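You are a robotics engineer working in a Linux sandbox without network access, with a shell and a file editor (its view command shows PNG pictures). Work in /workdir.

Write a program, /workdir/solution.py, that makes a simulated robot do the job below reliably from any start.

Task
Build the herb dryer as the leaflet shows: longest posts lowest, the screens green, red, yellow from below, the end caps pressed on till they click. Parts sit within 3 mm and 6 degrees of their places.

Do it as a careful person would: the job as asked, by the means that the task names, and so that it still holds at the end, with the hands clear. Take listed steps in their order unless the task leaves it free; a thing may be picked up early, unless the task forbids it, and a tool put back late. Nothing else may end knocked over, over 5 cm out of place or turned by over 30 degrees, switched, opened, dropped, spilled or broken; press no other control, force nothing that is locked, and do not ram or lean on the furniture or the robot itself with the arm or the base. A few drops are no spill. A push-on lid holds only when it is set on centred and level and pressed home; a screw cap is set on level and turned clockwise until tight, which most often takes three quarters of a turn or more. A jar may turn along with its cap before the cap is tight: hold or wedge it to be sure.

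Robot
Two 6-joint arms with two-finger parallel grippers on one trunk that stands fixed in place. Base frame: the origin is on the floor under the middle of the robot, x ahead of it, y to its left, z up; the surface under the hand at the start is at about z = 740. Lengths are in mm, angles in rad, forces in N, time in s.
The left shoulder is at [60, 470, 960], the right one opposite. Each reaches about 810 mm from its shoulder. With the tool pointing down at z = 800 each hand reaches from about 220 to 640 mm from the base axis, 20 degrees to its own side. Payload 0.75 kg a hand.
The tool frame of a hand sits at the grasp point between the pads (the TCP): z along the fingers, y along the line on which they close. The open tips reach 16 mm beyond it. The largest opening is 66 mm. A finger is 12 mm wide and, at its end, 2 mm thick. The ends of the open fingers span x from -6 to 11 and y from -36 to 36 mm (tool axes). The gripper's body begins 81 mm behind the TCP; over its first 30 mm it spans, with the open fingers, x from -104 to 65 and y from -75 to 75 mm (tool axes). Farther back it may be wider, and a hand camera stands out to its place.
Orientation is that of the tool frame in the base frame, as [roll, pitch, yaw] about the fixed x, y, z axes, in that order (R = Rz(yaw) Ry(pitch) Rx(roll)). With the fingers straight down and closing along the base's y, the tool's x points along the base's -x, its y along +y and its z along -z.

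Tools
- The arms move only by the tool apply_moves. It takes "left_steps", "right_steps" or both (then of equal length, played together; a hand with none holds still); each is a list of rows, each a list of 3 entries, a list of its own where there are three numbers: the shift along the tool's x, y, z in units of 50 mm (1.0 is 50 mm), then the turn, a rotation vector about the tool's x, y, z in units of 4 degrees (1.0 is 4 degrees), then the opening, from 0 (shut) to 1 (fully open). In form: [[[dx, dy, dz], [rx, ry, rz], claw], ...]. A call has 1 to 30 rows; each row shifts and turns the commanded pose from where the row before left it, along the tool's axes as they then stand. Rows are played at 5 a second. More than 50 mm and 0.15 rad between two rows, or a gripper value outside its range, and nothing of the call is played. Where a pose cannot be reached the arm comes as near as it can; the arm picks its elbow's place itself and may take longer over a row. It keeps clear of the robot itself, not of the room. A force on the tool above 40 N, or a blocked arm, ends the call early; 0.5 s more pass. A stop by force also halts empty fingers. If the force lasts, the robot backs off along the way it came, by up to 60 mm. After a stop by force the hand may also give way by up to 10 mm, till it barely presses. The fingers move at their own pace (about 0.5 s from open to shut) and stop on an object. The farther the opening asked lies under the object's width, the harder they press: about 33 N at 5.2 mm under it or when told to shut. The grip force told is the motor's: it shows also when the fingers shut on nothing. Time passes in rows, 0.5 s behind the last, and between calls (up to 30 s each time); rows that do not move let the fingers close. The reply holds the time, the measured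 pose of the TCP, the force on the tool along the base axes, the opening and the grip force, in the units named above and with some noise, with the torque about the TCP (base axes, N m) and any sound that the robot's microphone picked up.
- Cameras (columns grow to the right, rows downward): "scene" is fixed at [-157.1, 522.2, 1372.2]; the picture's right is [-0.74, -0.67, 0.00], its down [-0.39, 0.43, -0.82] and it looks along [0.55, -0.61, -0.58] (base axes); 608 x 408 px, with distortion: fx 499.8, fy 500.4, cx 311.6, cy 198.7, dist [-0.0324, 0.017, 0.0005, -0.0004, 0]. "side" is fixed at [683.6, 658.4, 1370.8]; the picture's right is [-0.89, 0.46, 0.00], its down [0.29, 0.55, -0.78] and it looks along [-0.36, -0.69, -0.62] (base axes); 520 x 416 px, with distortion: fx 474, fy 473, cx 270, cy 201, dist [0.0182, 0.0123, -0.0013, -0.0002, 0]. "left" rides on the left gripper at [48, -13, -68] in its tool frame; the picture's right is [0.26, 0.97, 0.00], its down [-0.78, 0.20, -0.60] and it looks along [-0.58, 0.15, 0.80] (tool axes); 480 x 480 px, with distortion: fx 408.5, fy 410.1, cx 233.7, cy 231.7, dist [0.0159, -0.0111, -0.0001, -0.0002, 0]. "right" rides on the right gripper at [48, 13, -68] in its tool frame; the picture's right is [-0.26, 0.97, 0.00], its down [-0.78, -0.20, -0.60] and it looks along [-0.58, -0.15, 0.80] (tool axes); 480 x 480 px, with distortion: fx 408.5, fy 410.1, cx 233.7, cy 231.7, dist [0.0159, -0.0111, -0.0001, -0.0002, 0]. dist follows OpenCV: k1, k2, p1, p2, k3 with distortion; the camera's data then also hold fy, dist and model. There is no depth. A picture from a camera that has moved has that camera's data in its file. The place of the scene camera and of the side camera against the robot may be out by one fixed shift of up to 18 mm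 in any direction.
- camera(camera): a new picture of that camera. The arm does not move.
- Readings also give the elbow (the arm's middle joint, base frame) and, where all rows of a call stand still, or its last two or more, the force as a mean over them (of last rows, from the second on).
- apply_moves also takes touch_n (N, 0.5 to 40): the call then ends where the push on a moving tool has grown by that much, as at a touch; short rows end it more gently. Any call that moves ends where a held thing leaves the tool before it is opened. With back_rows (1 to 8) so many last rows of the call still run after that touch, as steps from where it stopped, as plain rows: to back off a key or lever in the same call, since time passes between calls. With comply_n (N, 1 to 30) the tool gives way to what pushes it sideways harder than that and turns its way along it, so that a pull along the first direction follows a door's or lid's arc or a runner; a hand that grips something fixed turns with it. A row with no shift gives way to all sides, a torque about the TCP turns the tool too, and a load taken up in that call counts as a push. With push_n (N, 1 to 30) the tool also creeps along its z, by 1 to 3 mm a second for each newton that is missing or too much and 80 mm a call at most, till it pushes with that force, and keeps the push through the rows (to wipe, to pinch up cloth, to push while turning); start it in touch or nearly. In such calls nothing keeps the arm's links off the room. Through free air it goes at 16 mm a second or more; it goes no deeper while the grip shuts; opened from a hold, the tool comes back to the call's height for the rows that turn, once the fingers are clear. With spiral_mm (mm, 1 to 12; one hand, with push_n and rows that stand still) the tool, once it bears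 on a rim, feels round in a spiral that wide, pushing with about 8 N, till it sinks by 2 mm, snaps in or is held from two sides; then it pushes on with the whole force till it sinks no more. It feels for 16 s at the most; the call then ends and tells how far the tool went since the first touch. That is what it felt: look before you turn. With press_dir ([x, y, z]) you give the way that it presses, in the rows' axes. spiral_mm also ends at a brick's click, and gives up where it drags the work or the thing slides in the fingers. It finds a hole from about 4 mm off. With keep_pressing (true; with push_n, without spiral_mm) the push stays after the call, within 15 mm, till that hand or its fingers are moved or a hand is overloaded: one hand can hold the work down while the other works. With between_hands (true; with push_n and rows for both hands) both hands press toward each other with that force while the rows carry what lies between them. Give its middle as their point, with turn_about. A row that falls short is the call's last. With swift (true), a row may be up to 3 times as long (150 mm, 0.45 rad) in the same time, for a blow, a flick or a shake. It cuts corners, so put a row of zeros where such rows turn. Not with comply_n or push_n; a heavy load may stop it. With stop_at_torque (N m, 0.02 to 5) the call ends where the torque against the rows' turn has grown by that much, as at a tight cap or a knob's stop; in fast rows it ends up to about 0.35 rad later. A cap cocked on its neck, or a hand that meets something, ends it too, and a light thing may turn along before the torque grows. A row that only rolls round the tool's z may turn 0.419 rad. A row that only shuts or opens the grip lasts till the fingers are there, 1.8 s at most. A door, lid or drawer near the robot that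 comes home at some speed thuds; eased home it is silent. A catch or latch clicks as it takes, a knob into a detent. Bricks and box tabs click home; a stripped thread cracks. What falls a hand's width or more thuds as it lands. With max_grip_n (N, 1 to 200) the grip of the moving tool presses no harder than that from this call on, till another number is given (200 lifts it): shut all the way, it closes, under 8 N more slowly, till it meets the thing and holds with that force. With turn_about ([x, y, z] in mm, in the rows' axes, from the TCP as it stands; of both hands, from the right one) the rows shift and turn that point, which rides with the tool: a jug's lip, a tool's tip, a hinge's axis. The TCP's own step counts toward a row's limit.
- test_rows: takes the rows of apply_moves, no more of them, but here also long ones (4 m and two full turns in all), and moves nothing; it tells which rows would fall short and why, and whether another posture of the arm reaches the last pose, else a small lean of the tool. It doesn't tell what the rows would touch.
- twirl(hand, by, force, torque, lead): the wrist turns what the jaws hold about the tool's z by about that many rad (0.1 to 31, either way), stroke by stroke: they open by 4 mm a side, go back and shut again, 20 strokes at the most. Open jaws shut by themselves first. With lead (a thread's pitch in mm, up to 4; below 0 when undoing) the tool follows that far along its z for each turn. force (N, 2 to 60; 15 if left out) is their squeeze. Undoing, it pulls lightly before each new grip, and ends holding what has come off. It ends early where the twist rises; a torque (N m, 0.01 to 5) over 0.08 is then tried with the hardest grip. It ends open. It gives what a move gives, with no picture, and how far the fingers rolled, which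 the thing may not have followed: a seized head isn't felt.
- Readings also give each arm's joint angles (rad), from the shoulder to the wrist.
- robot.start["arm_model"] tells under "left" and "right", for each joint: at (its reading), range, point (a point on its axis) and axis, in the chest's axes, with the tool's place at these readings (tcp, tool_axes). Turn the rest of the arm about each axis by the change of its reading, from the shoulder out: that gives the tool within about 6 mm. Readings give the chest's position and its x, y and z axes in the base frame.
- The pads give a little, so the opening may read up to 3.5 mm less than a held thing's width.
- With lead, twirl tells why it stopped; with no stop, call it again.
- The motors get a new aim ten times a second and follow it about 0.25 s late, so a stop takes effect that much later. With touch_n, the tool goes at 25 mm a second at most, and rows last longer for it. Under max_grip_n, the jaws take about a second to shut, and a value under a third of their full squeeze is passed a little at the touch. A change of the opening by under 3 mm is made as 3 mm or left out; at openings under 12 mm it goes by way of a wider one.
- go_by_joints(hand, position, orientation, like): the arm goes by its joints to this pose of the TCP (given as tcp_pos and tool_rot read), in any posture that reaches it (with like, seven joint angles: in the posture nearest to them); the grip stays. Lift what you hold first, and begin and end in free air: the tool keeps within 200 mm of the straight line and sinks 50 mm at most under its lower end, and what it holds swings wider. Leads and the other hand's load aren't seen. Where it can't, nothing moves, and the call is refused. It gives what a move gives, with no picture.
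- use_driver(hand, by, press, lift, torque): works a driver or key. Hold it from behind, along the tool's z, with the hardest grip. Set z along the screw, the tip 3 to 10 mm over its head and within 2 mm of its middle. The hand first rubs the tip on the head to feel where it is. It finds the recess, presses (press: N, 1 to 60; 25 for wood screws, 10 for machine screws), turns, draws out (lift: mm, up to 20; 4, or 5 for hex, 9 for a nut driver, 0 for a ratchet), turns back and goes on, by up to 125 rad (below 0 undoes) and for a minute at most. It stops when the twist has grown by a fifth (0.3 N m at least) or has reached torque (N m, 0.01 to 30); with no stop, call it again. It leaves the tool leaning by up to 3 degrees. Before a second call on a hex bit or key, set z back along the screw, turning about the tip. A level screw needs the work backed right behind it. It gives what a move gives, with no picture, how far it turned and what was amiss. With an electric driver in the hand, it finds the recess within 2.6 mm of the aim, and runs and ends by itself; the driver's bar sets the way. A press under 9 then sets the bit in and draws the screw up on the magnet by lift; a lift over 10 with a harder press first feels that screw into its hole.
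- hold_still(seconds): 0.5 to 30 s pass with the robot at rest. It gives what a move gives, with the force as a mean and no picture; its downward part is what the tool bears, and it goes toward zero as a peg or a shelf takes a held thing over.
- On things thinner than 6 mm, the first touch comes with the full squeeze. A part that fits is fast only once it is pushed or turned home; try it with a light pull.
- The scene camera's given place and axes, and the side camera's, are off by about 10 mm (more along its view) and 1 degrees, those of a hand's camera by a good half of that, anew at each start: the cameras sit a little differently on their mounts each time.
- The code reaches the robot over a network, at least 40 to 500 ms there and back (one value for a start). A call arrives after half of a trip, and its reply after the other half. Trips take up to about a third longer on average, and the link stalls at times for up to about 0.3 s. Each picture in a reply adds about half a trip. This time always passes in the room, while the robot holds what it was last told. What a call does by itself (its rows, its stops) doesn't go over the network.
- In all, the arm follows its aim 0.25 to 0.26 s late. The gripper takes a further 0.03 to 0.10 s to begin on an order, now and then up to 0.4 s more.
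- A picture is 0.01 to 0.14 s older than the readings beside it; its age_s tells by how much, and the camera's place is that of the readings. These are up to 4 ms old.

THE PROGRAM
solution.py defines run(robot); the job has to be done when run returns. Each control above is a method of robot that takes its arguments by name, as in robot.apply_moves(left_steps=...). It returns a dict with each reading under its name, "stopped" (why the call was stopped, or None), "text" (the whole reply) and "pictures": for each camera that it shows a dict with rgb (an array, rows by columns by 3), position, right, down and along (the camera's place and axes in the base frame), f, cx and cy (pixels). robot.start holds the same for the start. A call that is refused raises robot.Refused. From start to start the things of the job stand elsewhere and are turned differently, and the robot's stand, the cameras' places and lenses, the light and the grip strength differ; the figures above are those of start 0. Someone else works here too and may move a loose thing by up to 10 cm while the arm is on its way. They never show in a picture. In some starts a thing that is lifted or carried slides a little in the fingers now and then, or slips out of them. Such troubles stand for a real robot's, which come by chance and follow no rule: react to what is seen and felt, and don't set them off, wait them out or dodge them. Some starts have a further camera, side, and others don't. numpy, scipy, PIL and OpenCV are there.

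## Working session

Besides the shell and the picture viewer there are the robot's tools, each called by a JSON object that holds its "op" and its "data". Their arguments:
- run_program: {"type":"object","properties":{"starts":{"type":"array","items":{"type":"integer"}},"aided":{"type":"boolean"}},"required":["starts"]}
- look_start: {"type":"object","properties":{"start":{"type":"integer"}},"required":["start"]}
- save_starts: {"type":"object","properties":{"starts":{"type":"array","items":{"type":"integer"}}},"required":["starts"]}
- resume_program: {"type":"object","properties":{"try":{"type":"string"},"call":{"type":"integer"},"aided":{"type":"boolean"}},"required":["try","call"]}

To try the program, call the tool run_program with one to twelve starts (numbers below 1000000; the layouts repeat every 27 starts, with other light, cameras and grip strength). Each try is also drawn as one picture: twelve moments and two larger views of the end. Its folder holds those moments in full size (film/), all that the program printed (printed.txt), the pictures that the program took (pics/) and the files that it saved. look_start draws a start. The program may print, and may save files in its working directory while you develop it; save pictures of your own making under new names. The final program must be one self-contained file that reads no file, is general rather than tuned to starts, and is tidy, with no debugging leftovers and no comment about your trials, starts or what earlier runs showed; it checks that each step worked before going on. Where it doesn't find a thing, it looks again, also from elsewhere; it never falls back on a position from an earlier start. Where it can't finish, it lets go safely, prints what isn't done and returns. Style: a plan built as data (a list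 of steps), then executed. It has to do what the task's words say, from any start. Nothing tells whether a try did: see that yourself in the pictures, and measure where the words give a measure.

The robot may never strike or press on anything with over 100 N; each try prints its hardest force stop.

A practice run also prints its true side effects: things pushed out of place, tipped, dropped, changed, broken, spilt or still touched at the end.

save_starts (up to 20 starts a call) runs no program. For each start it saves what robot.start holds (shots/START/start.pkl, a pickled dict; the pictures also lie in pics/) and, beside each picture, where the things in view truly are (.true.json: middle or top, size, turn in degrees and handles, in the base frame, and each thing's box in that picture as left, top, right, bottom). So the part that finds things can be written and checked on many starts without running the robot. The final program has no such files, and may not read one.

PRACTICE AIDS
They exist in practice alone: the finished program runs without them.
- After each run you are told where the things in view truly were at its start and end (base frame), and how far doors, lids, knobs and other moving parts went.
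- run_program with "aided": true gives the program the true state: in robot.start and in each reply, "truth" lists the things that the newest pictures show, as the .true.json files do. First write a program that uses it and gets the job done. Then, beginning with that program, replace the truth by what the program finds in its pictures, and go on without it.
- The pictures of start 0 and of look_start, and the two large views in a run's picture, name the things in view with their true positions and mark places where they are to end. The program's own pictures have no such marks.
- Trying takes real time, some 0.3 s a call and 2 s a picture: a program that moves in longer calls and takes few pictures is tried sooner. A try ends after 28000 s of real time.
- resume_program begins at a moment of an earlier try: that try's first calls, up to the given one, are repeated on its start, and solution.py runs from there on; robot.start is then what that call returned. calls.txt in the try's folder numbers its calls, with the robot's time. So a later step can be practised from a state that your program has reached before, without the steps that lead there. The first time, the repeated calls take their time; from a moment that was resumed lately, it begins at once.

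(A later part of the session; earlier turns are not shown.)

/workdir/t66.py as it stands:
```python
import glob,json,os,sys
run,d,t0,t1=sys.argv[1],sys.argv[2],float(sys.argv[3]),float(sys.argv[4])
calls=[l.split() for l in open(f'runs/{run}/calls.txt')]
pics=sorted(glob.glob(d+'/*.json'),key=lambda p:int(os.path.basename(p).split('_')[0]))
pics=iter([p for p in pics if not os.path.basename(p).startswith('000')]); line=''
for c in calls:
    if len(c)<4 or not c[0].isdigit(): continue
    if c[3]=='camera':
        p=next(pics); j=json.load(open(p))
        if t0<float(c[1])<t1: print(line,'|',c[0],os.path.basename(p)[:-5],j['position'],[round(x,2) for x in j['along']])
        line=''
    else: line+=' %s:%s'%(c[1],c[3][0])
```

View /workdir/v/caps.png

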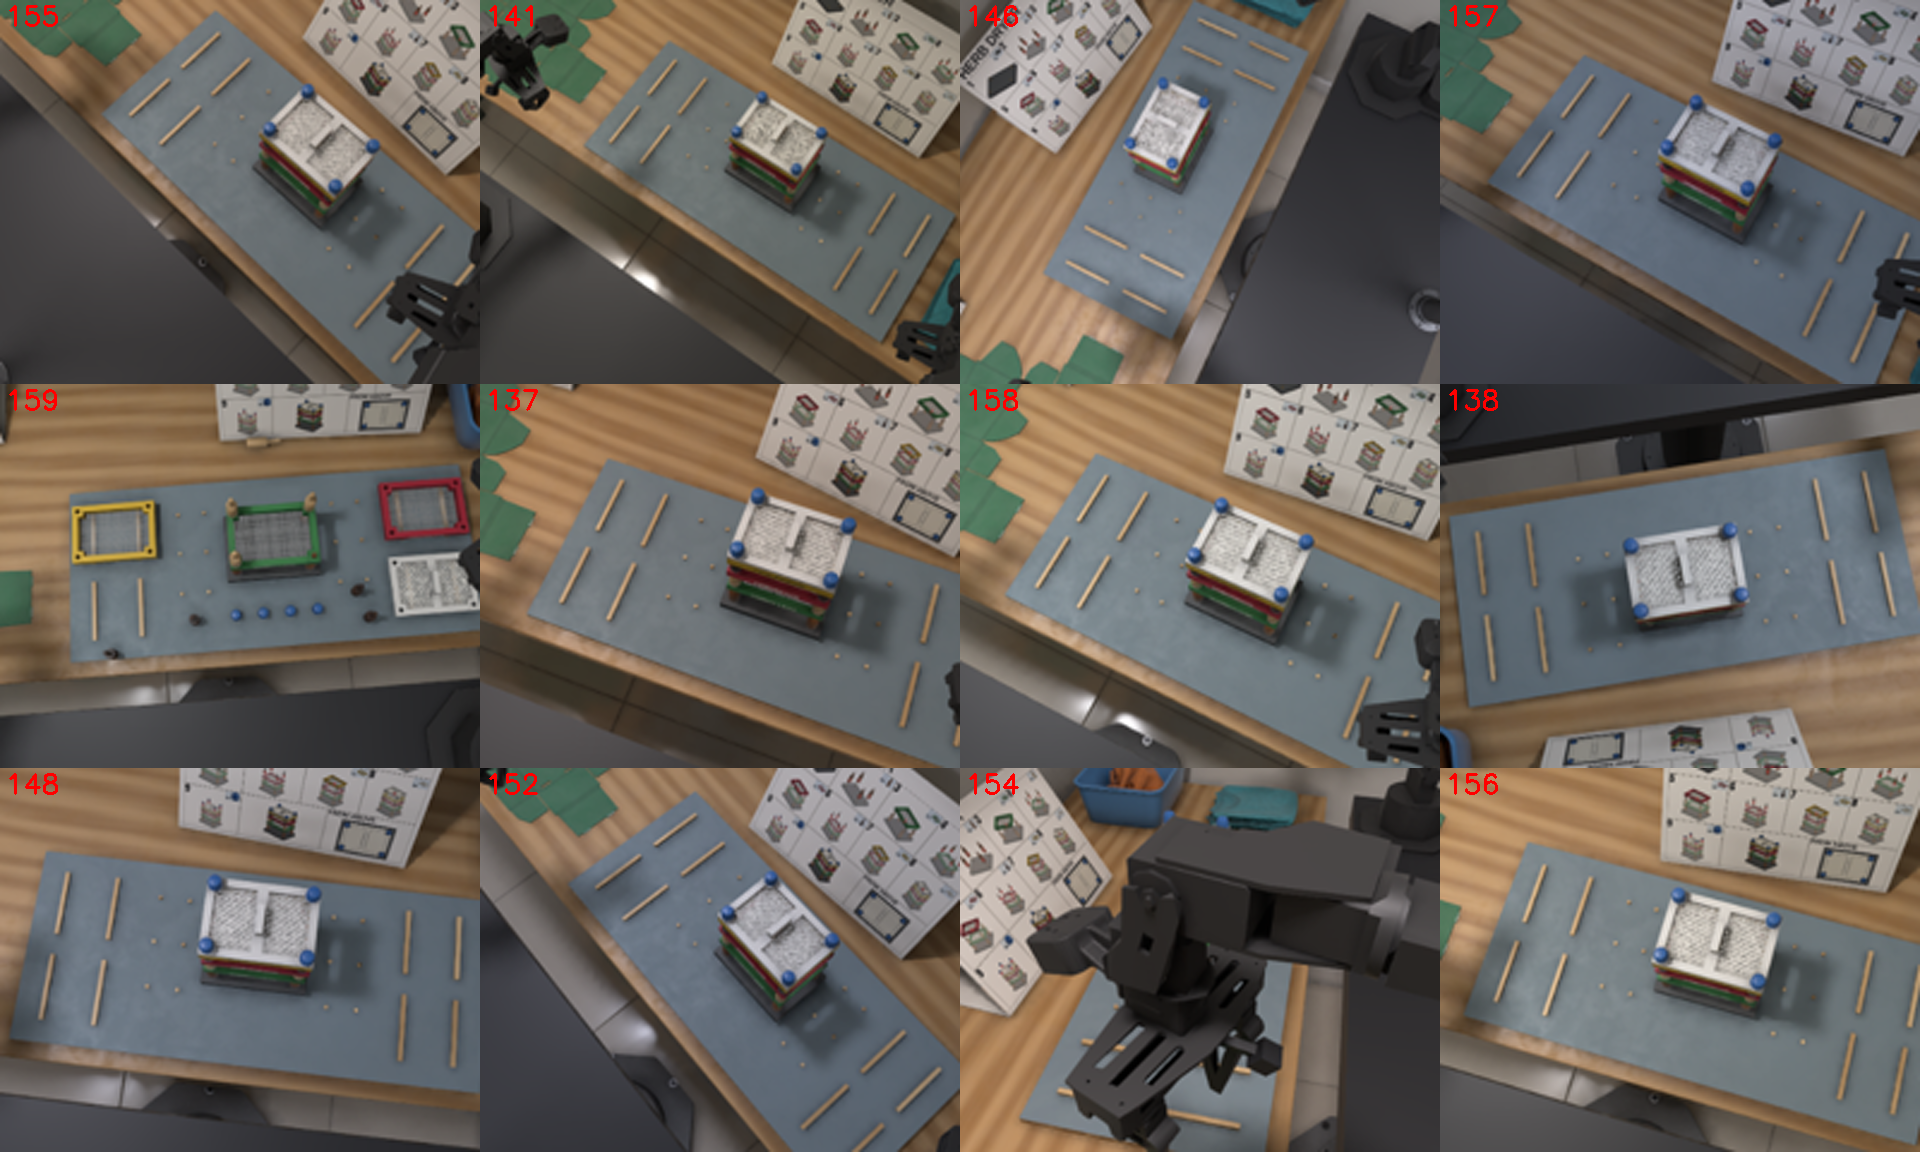

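```bash
cd /workdir; ls runs/042_start154/pics | tail -8; ls runs/042_start155/pics | tail -8; python t66.py 042_start159 keep/pics159 900 1400 | cut -c1-260
```

```text
885_right.json
885_right.png
904_left.json
904_left.png
909_right.json
909_right.png
912_right.json
912_right.png
878_right.json
878_right.png
892_left.json
892_left.png
897_right.json
897_right.png
900_right.json
900_right.png
 901.6:a 903.1:h | 422 469_right [294.1, -224.5, 1129.8] [0.64, 0.35, -0.69]
 907.5:a 908.9:h | 425 473_right [356.8, -18.3, 1149.2] [0.36, -0.48, -0.8]
 940.4:a 945.4:a 946.9:h | 429 477_right [531.3, -272.5, 983.6] [0.52, 0.52, -0.67]
 951.9:a 953.3:h | 432 480_right [502.8, -74.0, 983.9] [0.61, -0.32, -0.73]
 984.9:a 986.5:a 988.2:a 989.7:h | 437 486_right [261.9, -73.3, 887.2] [0.55, 0.64, -0.54]
 991.7:a 993.0:a 995.0:a 996.2:h 998.2:a 999.7:h | 444 493_right [263.3, -76.7, 878.1] [0.54, 0.63, -0.55]
 1003.2:a 1004.6:a 1006.4:a 1007.8:h | 449 498_right [445.3, -103.1, 950.0] [0.73, 0.41, -0.55]
 1009.3:a 1010.3:a 1011.3:a 1012.2:a 1013.7:h | 455 504_right [445.7, -104.0, 934.6] [0.74, 0.41, -0.54]
 1015.6:a 1017.6:a 1019.1:h | 459 508_right [444.4, -102.5, 983.5] [0.73, 0.42, -0.54]
 1035.7:a 1038.7:a 1040.0:a 1041.4:a 1042.8:h | 465 515_right [359.1, -314.2, 897.5] [0.73, 0.07, -0.68]
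 1044.9:a 1046.4:a 1047.4:a 1049.3:a 1050.6:h 1052.3:a 1053.8:h | 473 523_right [361.8, -312.2, 887.2] [0.72, 0.08, -0.69]
 1057.1:a 1058.5:a 1060.3:a 1061.8:h | 478 528_right [446.5, -230.8, 963.4] [0.69, 0.23, -0.68]
 1063.4:a 1064.3:a 1065.3:a 1066.2:a 1067.2:a 1068.1:a 1069.1:a 1070.5:h | 487 537_right [446.1, -229.0, 945.8] [0.7, 0.24, -0.67]
 1072.5:a 1074.5:a 1075.9:h | 491 541_right [446.2, -228.7, 994.8] [0.7, 0.24, -0.67]
 1091.0:a 1093.9:a 1099.9:a 1101.3:a 1102.8:h | 497 548_left [634.9, 117.6, 881.0] [-0.09, -0.31, -0.95]
 1105.0:a 1106.4:a 1107.3:a 1109.3:a 1110.5:h 1112.3:a 1113.7:h | 505 556_left [640.3, 108.8, 879.2] [-0.12, -0.31, -0.94]
 1115.2:a 1118.3:a 1119.3:a 1120.8:h | 510 561_left [372.7, 177.5, 895.1] [-0.06, -0.17, -0.98]
 1122.8:a 1124.3:a 1125.3:a 1126.4:a 1128.2:a 1130.1:a 1140.8:a 1141.7:a 1143.1:a 1144.5:h | 521 572_left [369.3, 149.5, 889.6] [0.25, 0.23, -0.94]
 1146.6:a 1147.9:a 1149.9:a 1151.1:h 1152.9:a 1154.3:h | 528 580_left [372.4, 148.3, 884.5] [0.24, 0.23, -0.94]
 1155.9:a 1160.5:a 1161.6:a 1163.4:a 1164.8:h | 534 586_left [354.0, 0.5, 880.6] [0.59, -0.76, 0.27]
 1166.5:a 1167.5:a 1168.5:a 1169.5:a 1171.0:h | 540 592_left [352.9, 0.5, 862.2] [0.59, -0.76, 0.27]
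 1173.4:a 1175.3:a 1176.8:h | 544 596_left [352.5, 1.2, 906.0] [0.59, -0.76, 0.27]
 1182.5:h 1183.7:h 1184.7:a 1189.3:a 1192.2:a 1195.0:a 1196.5:h | 552 604_left [234.4, 240.2, 1082.1] [0.44, -0.15, -0.88]
 1200.5:a 1201.9:h | 555 607_left [302.6, 307.7, 1080.7] [0.11, -0.41, -0.9]
 1204.9:a 1206.4:h | 558 610_left [450.8, 201.4, 1022.8] [0.4, -0.6, -0.7]
 1209.3:a 1210.8:h | 561 613_left [544.3, 370.4, 1053.5] [0.11, -0.58, -0.8]
 1215.0:a 1216.3:a 1219.6:a 1221.0:h | 566 619_right [467.9, -611.1, 1052.5] [0.43, 0.5, -0.75]
 1223.9:a 1225.3:h | 569 622_right [471.6, -617.9, 1067.2] [0.02, 0.56, -0.83]
 1230.1:a 1231.6:h | 572 625_right [186.8, -402.4, 1055.6] [0.54, -0.22, -0.81]
 1236.4:a 1237.8:h | 575 628_right [526.1, -340.6, 1111.2] [0.14, 0.64, -0.75]
 1242.2:a 1243.7:h | 578 631_right [228.7, -316.4, 1083.2] [0.44, 0.07, -0.9]
 1247.2:a 1248.7:h | 581 634_right [286.6, -183.2, 1078.0] [0.22, -0.4, -0.89]
 1252.7:a 1254.1:h | 584 637_right [252.8, -34.6, 1084.0] [0.32, 0.29, -0.9]
 1257.9:a 1259.4:h | 587 640_right [102.0, -250.1, 1078.8] [0.65, 0.26, -0.72]
 1261.0:a 1265.2:a 1266.6:h | 591 644_right [416.8, -332.4, 1116.6] [0.14, 0.79, -0.6]
 1271.4:a 1272.9:h | 594 647_right [299.7, -142.5, 1151.1] [0.62, 0.01, -0.78]
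 1277.1:a 1278.5:h | 597 650_right [369.7, 24.8, 1123.4] [0.25, -0.63, -0.73]
 1294.5:h 1295.7:h 1300.3:a 1302.2:a 1305.7:a 1307.2:h | 604 658_left [225.6, 42.5, 1079.9] [0.45, -0.08, -0.89]
 1310.8:a 1312.2:h | 607 661_left [248.0, 49.3, 1053.6] [0.38, 0.48, -0.79]
 1315.7:a 1317.1:h | 610 664_left [226.3, 189.3, 1081.8] [0.46, 0.02, -0.89]
 1319.7:a 1321.2:h | 613 667_left [347.0, 220.3, 1081.8] [0.45, -0.06, -0.89]
 1324.3:a 1325.5:a 1330.0:a 1331.4:h | 618 672_right [410.8, -598.3, 1070.2] [-0.19, 0.51, -0.84]
 1336.4:a 1337.9:h | 621 675_right [229.4, -476.9, 1082.3] [0.46, 0.03, -0.89]
 1342.1:a 1343.5:h | 624 678_right [514.0, -466.1, 1052.2] [0.24, 0.61, -0.75]
 1347.5:a 1349.0:h | 627 681_right [330.4, -430.3, 1069.8] [0.49, -0.08, -0.87]
 1353.2:a 1354.6:h | 630 684_right [527.1, -340.8, 1110.7] [0.14, 0.64, -0.75]
 1359.4:a 1360.8:h | 633 687_right [234.6, -217.2, 1074.0] [0.38, -0.25, -0.89]
 1364.4:a 1365.9:h | 636 691_right [251.9, -33.8, 1084.9] [0.32, 0.29, -0.9]
 1368.9:a 1370.3:h | 639 694_right [211.0, -90.5, 1075.5] [0.45, -0.1, -0.89]
 1371.9:a 1376.9:a 1378.4:h | 643 698_right [501.4, -318.5, 1133.6] [-0.2, 0.73, -0.65]
 1383.0:a 1384.4:h | 646 701_right [319.8, -201.4, 1154.4] [0.53, 0.29, -0.8]
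 1388.8:a 1390.3:h | 649 704_right [338.1, 0.1, 1126.1] [0.43, -0.53, -0.73]
```

View /workdir/runs/042_start159/film.png

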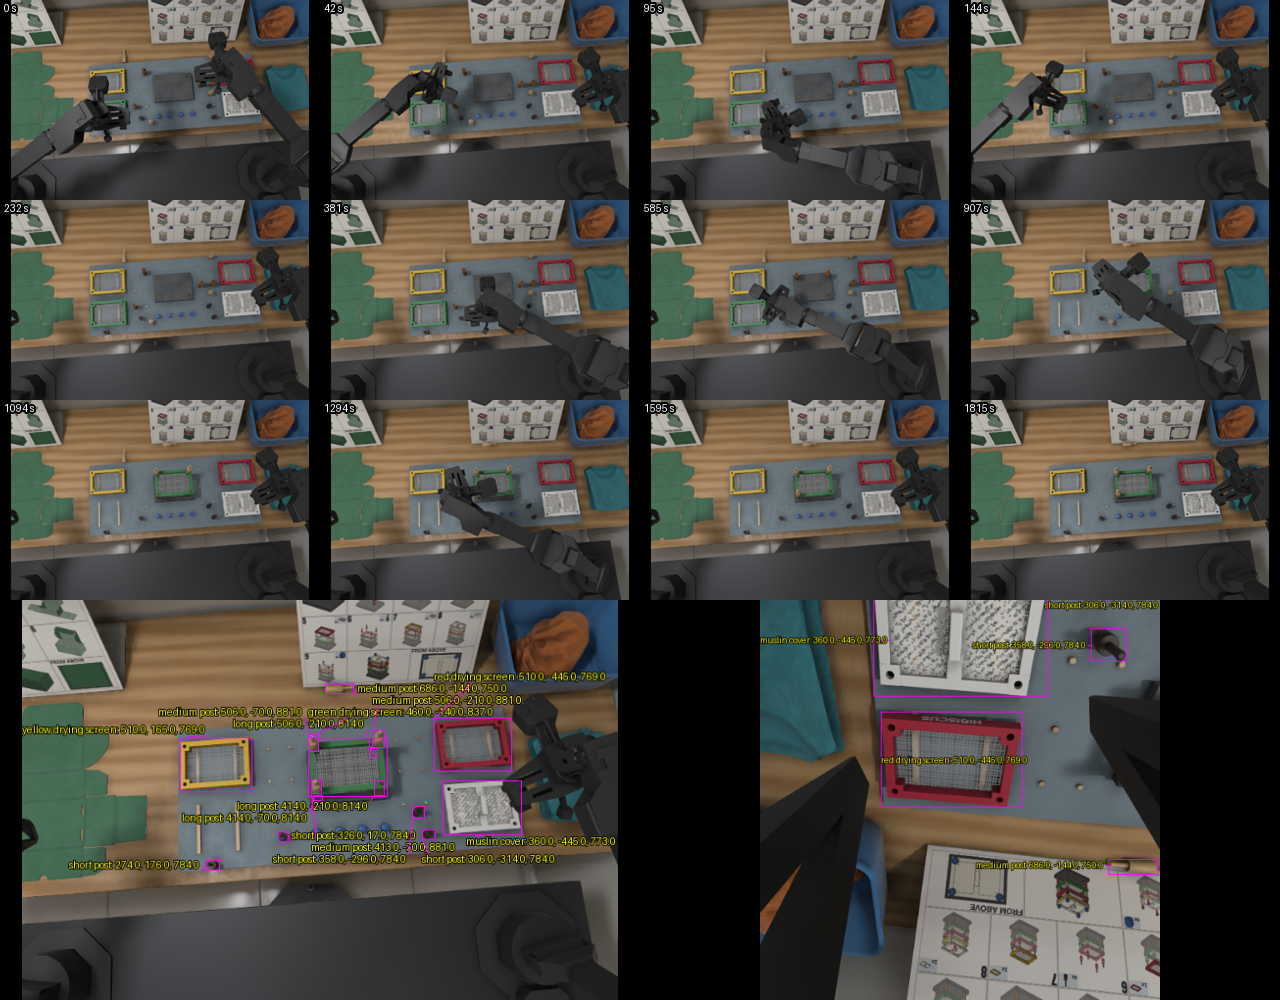

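```bash
cd /workdir; python t66.py 042_start159 keep/pics159 690 830 | cut -c1-260; cat mont.py | head -30
```

```text
 691.0:a 692.5:h | 318 361_left [472.6, 75.8, 986.5] [-0.09, -0.87, -0.48]
 694.1:a 695.0:a 696.1:a 697.0:a 698.8:a 700.2:h | 325 368_left [472.6, 75.0, 986.1] [-0.09, -0.88, -0.48]
 702.3:a 704.3:a 705.7:h | 329 372_left [472.6, 74.6, 985.7] [-0.09, -0.88, -0.48]
 733.9:a 738.0:a 739.5:a 740.9:a 742.3:h | 335 379_right [530.8, -332.9, 884.2] [0.83, -0.04, -0.55]
 744.4:a 745.8:a 747.7:a 749.0:h 750.7:a 752.2:h | 342 386_right [531.0, -333.6, 875.9] [0.83, -0.03, -0.56]
 753.7:a 756.4:a 758.2:a 759.6:h | 347 391_right [444.8, -104.0, 951.9] [0.73, 0.41, -0.54]
 761.2:a 762.1:a 763.1:a 764.0:a 765.0:a 765.9:a 767.3:a 768.7:h | 356 400_right [447.2, -102.6, 929.0] [0.73, 0.41, -0.54]
 770.7:a 772.7:a 774.1:h | 360 405_right [445.1, -103.9, 975.0] [0.73, 0.41, -0.54]
 795.2:a 798.0:a 798.9:a 800.2:a 801.7:h | 366 411_right [265.3, -71.2, 891.7] [0.47, 0.55, -0.69]
 803.7:a 805.1:a 807.0:a 808.3:h 809.6:h 810.8:h 812.2:a 814.2:a 815.3:a 819.0:a 820.8:a 824.8:a 826.3:h | 380 426_left [230.5, -6.8, 1081.3] [0.44, 0.11, -0.89]
import sys,cv2,numpy as np
# mont.py out cols scale files...
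out,cols,s=sys.argv[1],int(sys.argv[2]),float(sys.argv[3])
ims=[]
for f in sys.argv[4:]:
    im=cv2.resize(cv2.imread(f),None,fx=s,fy=s,interpolation=cv2.INTER_AREA if s<1 else cv2.INTER_CUBIC)
    cv2.putText(im,f.replace('/pics','').replace('.png','')[-24:],(3,12),0,0.4,(0,255,255),1); ims.append(im)
h=max(i.shape[0] for i in ims); w=max(i.shape[1] for i in ims)
rows=(len(ims)+cols-1)//cols
M=np.zeros((rows*h,cols*w,3),np.uint8)
for k,i in enumerate(ims): M[k//cols*h:k//cols*h+i.shape[0],k%cols*w:k%cols*w+i.shape[1]]=i
cv2.imwrite(out,M)
```

```bash
cd /workdir; cat mod/g_hand.py
```

```text
# ---------------------------------------------------------------- one hand at work

ROUND_WEIGHTS = np.array([25, 25, 4, 1, 1, 0.5])       # how much an error of turn and of place counts
FRAME_WEIGHTS = np.array([50, 50, 80, 1, 1, 0.5])
PROBES = np.array([(0, 0, 0)] * 3 + [(1.2 * np.cos(a), 1.2 * np.sin(a), 0) for a in 2.5 * np.arange(7)])
WIDE = 22.0     # the gap that an arm keeps while it swings


class Hand(Arm):
    """An arm with its camera and the part that it holds."""

    def __init__(self, robot, hand, site):
        super().__init__(robot, hand)
        self.eye = Eye(self)
        self.site, self.part, self.held, self.grasp, self.pinched = site, None, None, None, None

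    def body(self, margin=0):
        """The arm as solids; the gripper's come last."""
        elbow, wrist, _ = links(self.hand, self.q)
        limbs = [box(p - 42, p + 42) for p in np.linspace(elbow, wrist, 5) + self.base]
        gap = self.width / 2
        gripper = [box((-110, -75, -200), (65, 75, -70)), box((-32, -gap - 24, -70), (30, gap + 24, -18)),
                   box((-16, -gap - 13, -18), (19, gap + 13, 16))]
        return [solid._replace(half=solid.half + margin) for solid in limbs + moved_solids(self.pose(), gripper)]

    def gaps(self, path, solids):
        """For each posture, how near the arm and its load come to the solids."""
        spheres = opened(self.hand, self.opening)
        if self.part:
            load = self.part.kind.balls
            spheres = np.vstack([spheres, np.c_[apply(self.held, load[:, :3]), load[:, 3]]])
        return np.minimum(least_gaps(self.pose(path), spheres, solids).min(1), forearm_gaps(self, path, solids))

    def exits(self, q, solids):
        """Joint paths from posture q into free air: straight up, and then with the arm drawn in."""
        rising, found = [q], []
        while len(rising) < 9:
            higher = self.solve_near(shifted(self.pose(rising[-1]), 25 * UP), rising[-1])
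            if joint_margin(higher) < 0.01 or np.abs(higher - rising[-1]).max() > 0.3:
                break
            rising.append(higher)
        for count in range(1, len(rising) + 1):
            drawn_in = rising[count - 1] + np.arange(1, 13)[:, None] * [0, -0.08, 0.04, 0, 0, 0]
            path = np.vstack([rising[:count], drawn_in[joint_margin(drawn_in) > 0.01]])
            gaps = self.gaps(path, solids)
            fine = np.minimum.accumulate(gaps) > min(gaps[0], 8) - 1
            found += [path[:end] for end in range(count, len(path) + 1, 3) if fine[end - 1] and gaps[end - 1] > WIDE]
        return sorted(found, key=len)[:12] + found[-3:]

    def route(self, start, goal, solids):
        """The shortest way out, across and in that keeps well clear of the solids, or None."""
        pairs = product(self.exits(start, solids), self.exits(goal, solids))
        for out, back in sorted(pairs, key=lambda pair: sum(map(len, pair))):
            count = int(np.abs(back[-1] - out[-1]).max() / 0.04) + 2
            if self.gaps(np.linspace(out[-1], back[-1], count), solids).min() > WIDE:
                return out, back[::-1]
        return None

    def travel(self, *goals):
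        """Goes to the first of these postures to which there is a free way."""
        solids = self.site.solids() + self.other.body()
        way = next(filter(None, (self.route(self.q, goal, solids) for goal in goals)), None)
        if not way:
            raise NoWay("the %s arm has no free way" % self.hand)
        up, down = way
        if len(up) > 1:
            self.follow(up[1:])
        self.swing(down[0])
        if len(down) > 1:
            self.follow(down[1:])

    def travel_over(self, q, heights, way=UP):
        """Goes to the first of these heights over a posture that can be reached."""
        goals = [self.solve_near(shifted(self.pose(q), height * way), q) for height in heights]
        self.travel(*(goal for goal in goals if joint_margin(goal) > 0.01 and np.abs(goal - q).max() < 1))

    def park(self):
        side = SIDE[self.hand]
        q = inverse(self.hand, frame(turn(2, -0.3 * side) @ turn(1, np.pi), [330, 420 * side, 1070]))
        if distance(self.q, q) > 0.2:
            self.travel(q)

    def vantages(self, target, ranges, keep_out=()):
        """Postures in free air from which the camera looks at the target. The elbow stays bent: in a straight arm
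        the joints' friction reads as a large force."""
        heading = np.arctan2(*(target - SHOULDER[self.hand])[1::-1])
        away, tilt, yaw, roll = np.array(list(product(ranges, np.arange(-0.2, 1, 0.22), (-0.9, -0.45, 0, 0.45, 0.9),
                                                      (-1.2, -0.6, 0, 0.6, 1.2)))).T
        R = turn(2, heading + yaw) @ turn(1, np.pi - tilt) @ turn(2, roll)
        sight = apply(self.eye.mount, away[:, None] * unit([0, -0.12, 1]))
        q = self.solve(frame(R, target - (R @ sight[..., None])[..., 0]), 1)
        q = q[(joint_margin(q) > 0.1) & (q[:, 2] > 0.5) & (np.abs(q[:, 3]) < 1.5) & (q[:, 4] > 0.2)]
        return q[self.gaps(q, self.site.solids() + self.other.body() + list(keep_out)) >= FAR]

    def watch(self, goal):
        """Goes to where the camera has the best view of the other hand's load and of what it is set on."""
        keep_out = [box(goal[:3, 3] - [95, 120, 60], goal[:3, 3] + [95, 120, 70])] + self.other.body(25)
        options = self.vantages(goal[:3, 3] + 15 * UP, (210, 260, 320), keep_out)
        points = np.vstack([apply(goal, CORNERS + z * UP) for z in (-20, 5, 25, 60)])
        costs = []
        for q in options:
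            camera = self.pose(q) @ self.eye.mount
            away = camera[:3, 3] - goal[:3, 3]
            costs.append(distance(away) / 80 + 8 * abs(unit(away)[2] - 0.62) + 0.3 * posture_cost(q)
                         - 0.4 * self.eye.would_show(camera, points, self.other.body()[-2:]).sum())
        self.grip(FULL_OPENING)
        self.travel(*options[np.argsort(costs)[:4]])

    def settle(self, held, goal, weights, within):
        """Trims the arm's place until the pose that rides on the tool is near enough to its goal."""
        for _ in range(3):
            if distance(weights * motion(self.pose() @ held, goal)) < within:
                return
            self.trim(held, goal, weights)

    def find_part(self, part, spread):
        """Fits a part that should lie under the fingers; if it does not show there, looks again from farther up."""
        for again in (False, True):
            if again:
                self.rise()
            view = self.eye.look()
            fit = first_good(part.find(locate, view, wider * np.array(spread), self.site.blockers(part))
                             for wider in (1, 0.4, 2.2))
            LOG_('pick', fit.share, fit.seen, fit.pose[:3, 3] - part.pose[:3, 3])
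            if fit.share >= 0.55 or fit.seen <= 15 and not again:
                return fit
        raise Trouble("the %s is not where it was seen" % part.kind.name)

    def pick(self, part, grasp, q):
        """Looks closely at a part, grips it and lifts it. A lying part swivels into line with the closing fingers."""
        T, spread = self.pose(q), [0.012, 0.012, 0.04, 3, 3, 0.7]
        self.travel_over(q, (45, 35), way_in(T))
        self.grip(grasp.opening + 10)
        fit = self.find_part(part, spread)
        self.opening = grasp.opening
        if fit.seen < 30:
            self.go(shifted(T, 18 * way_in(T)), 12)
            fit = self.find_part(part, spread)
        if fit.share >= 0.55:
            part.pose, T = fit.pose, fit.pose @ inv(part.pose) @ T
        self.go(shifted(T, 14 * way_in(T)), 12)
        self.go(shifted(T, 2 * way_in(T)), 6)
        self.settle(np.eye(4), T, np.array([20, 20, 20, 1, 1, 0.7]), 1.5)
        LOG_('at', between(T, self.pose())[3:])
        lying = lies(part.kind, part.pose)
        if lying and self.pose()[2, 3] > T[2, 3] + 4:
            self.rise()
            raise Trouble("the fingers do not get down to the %s" % part.kind.name)
        self.grip(0, max_grip_n=part.kind.squeeze)
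        self.order("hold_still", seconds=0.5)
        along, across = part.pose[:3, 2], self.pose()[:3, 1]
        skew = np.arctan(along @ across / (np.cross(along, UP) @ across)) if lying else 0
        if not -4.5 < self.width - grasp.width < 2 + 15 * abs(skew):
            self.let_go(grasp.opening)
            raise Trouble("the fingers missed the %s" % part.kind.name)
        self.part, self.held, self.grasp = part, inv(self.pose()) @ part.swivelled(skew), grasp
        self.site.loose.remove(part)
        self.pinched = (inv(self.pose()) @ T)[:3, 3] + [3.5, 0, 8]
        self.held[1, 3] -= self.pinched[1]
        self.pinched[1] = 0
        self.go(shifted(self.pose(), 35 * UP), 10)
        LOG_('width', self.width, skew)
        if part.kind.round:
            self.held = inv(self.pose()) @ self.find_load(self.eye.look(), 0.5 if lying else 1)

    def load(self):
        return self.pose() @ self.held

    def find_load(self, view, slack, blockers=()):
        """The pose of the held part in a picture; it may have slid in the fingers."""
        pivot = frame(p=self.pinched)
        model = about(inv(self.held) @ pivot, self.part.kind.outline)
        spread = np.array([0.03, 0.08, 0.03, 2.5, 0.7, 2.5] if self.part.kind.round else [0.05, 0.08, 0.03, 3, 3, 3])
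        blurs = (6, 4, 4, 2.5, 2.5, 1.5, 1.5)
        fit = first_good(locate(view, model, self.pose() @ pivot, wider * spread, blockers, blurs)
                         for wider in (slack, 1.5, 3))
        LOG_('load', fit.share, fit.seen, between(self.pose() @ pivot, fit.pose) * [57, 57, 57, 1, 1, 1])
        if fit.share < 0.5:
            raise Trouble("the %s does not show in the hand" % self.part.kind.name)
        return fit.pose @ inv(pivot) @ self.held

    def find_goal(self, view, goal, blockers):
        """Where a goal on the dryer lies in a picture."""
        bearing = self.site.bearing()
        fit = locate(view, assembly(bearing, goal), goal, [0.005, 0.005, 0.01, 2, 2, 1.5],
                     blockers + self.site.blockers(*bearing))
        LOG_('goal', fit.share, fit.seen, fit.pose[:3, 3] - goal[:3, 3], np.degrees(between(goal, fit.pose)[:3]))
        if fit.share < 0.3 and fit.seen > 60:
            raise Trouble("the dryer is not where it was seen")
        return fit.pose if fit.share > 0.5 else goal

    def sight(self, goal, slack=0.6):
        """Measures the load and its goal, a round part by this hand's camera and a frame by the other's."""
        kind = self.part.kind
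        view, gripper = (self.eye.look(), []) if kind.round else (self.other.eye.look(), self.body()[-3:])
        seen = self.find_load(view, slack, gripper)
        there = self.find_goal(view, goal, gripper + moved_solids(seen, kind.solids))
        if kind.round:
            self.held = inv(self.pose()) @ seen
            return self.facing(frame(goal[:3, :3], there[:3, 3]))
        self.held = inv(self.pose()) @ goal @ inv(there) @ seen
        return goal

    def facing(self, goal):
        """The goal, turned about its axis as the held part is if that part is round."""
        if not self.part.kind.round:
            return goal
        R = goal[:3, :3].T @ self.load()[:3, :3]
        return goal @ frame(turn(2, np.arctan2(R[1, 0] - R[0, 1], R[0, 0] + R[1, 1])))

    def carry(self, pose, step=20.0, free=True):
        self.go(pose @ inv(self.held), step, free)

    def sunk(self, goal):
        """How far the held part is down over its pins."""
        return goal[2, 3] + self.part.kind.pin - self.load()[2, 3]

    def seat(self, place, q):
        """Threads the held part onto its pins, trying round the aim until it goes down."""
        kind, pin = self.part.kind, self.part.kind.pin
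        weights = ROUND_WEIGHTS if kind.round else FRAME_WEIGHTS
        self.travel_over(q, pin + np.array([35, 25, 17]))
        if not kind.round:
            self.other.watch(place)
            self.sight(place, 1)
        for aside in PROBES:
            if distance(between(self.facing(place) @ inv(self.held), self.pose(q))[:3]) > 0.35:
                raise Trouble("the %s has turned in the fingers" % kind.name)
            self.carry(shifted(self.facing(place), (pin + 10) * UP), 8)
            goal = shifted(self.sight(place), aside)
            self.carry(shifted(goal, (pin + 5) * UP))
            self.settle(self.held, shifted(goal, (pin + 3.5) * UP), weights, 1.3)
            LOG_("hover", int(distance(aside) > 0), OFF_(goal, self.load()))
            if self.sunk(goal) < -9:
                raise Trouble("something is in the way of the %s" % kind.name)
            for depth, promising in ((3, -9), (7, 1.5), (8, 2.5), (9, 4)):
                self.trim(self.held, shifted(goal, (pin - depth) * UP), weights, free=False)
                LOG_('  down', OFF_(goal, self.load()), self.force)
                if not promising < self.sunk(goal) < 4:
                    break
            if self.sunk(goal) >= 4:
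                self.carry(shifted(goal, -UP), 6, free=False)
                for _ in range(2):
                    if self.sunk(goal) < pin - 2:
                        self.trim(self.held, shifted(goal, -UP), weights, free=False)
                LOG_('  seat', OFF_(goal, self.load()), self.force)
                goal = self.sight(place)
                LOG_('  seen', OFF_(goal, self.load()))
                if self.sunk(goal) > min(5, pin - 6):
                    return
        raise Trouble("the %s does not go onto its pins" % kind.name)

    def set_down(self, pose, q):
        """Lowers the held part to a free spot and lets go of it."""
        self.travel_over(q, (40, 30))
        if self.part.kind.round:
            self.held = inv(self.pose()) @ self.find_load(self.eye.look(), 0.6)
        pose = self.facing(pose)
        self.carry(shifted(pose, 12 * UP), 10)
        self.carry(shifted(pose, 2 * UP), 4, free=False)
        for _ in range(2):
            self.trim(self.held, shifted(pose, -0.5 * UP), np.array([30, 30, 30, 0.4, 0.4, 1]), free=False)
            LOG_('  set', motion(pose, self.load()) * [57, 57, 57, 1, 1, 1], self.force)
        self.leave(self.site.loose, shifted(pose, motion(pose, self.load())[3:] * [1, 1, 0]))

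    def abandon(self):
        """Lowers the held part till it meets something, and lets go of it there."""
        for _ in range(20):
            gap = self.gaps(self.q[None], self.site.solids())[0]
            if gap < 2:
                break
            self.go(shifted(self.pose(), -gap * UP), 10, free=False)
        self.leave(self.site.loose, self.load())

    def leave(self, parts, pose):
        """Lets go of the held part, which now belongs to `parts` and stands at this pose."""
        self.part.pose = pose
        parts.append(self.part)
        self.part = None
        self.let_go(self.grasp.opening)

    def let_go(self, opening):
        self.grip(opening)
        self.rise()

    def rise(self):
        T = self.pose()
        self.go(shifted(T, 45 * way_in(T)), 10)

    def press(self, cap, q):
        """Presses a cap home with the shut fingertips, aiming anew until it clicks."""
        self.travel_over(q, (25, 15))
        for _ in range(3):
            self.grip(40)
            fit = self.find_part(cap, [0.01, 0.01, 0.01, 2, 2, 1.5])
            T = shifted(self.pose(q), (fit.pose - cap.pose)[:3, 3] * (fit.share >= 0.55))
            self.grip(0)
            self.go(shifted(T, 7 * UP), 10)
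            self.settle(np.eye(4), shifted(T, 2 * UP), np.array([10, 10, 4, 1, 1, 0.5]), 1.2)
            self.go(shifted(T, -HOVER * UP), 3, free=False)
            LOG_('touch', motion(T, self.pose())[3:], self.force)
            self.bear_down(lambda: cap.clicked)
            self.go(shifted(self.pose(), 30 * UP), 10)
            if cap.clicked:
                return
        raise Trouble("an end cap did not click")
```

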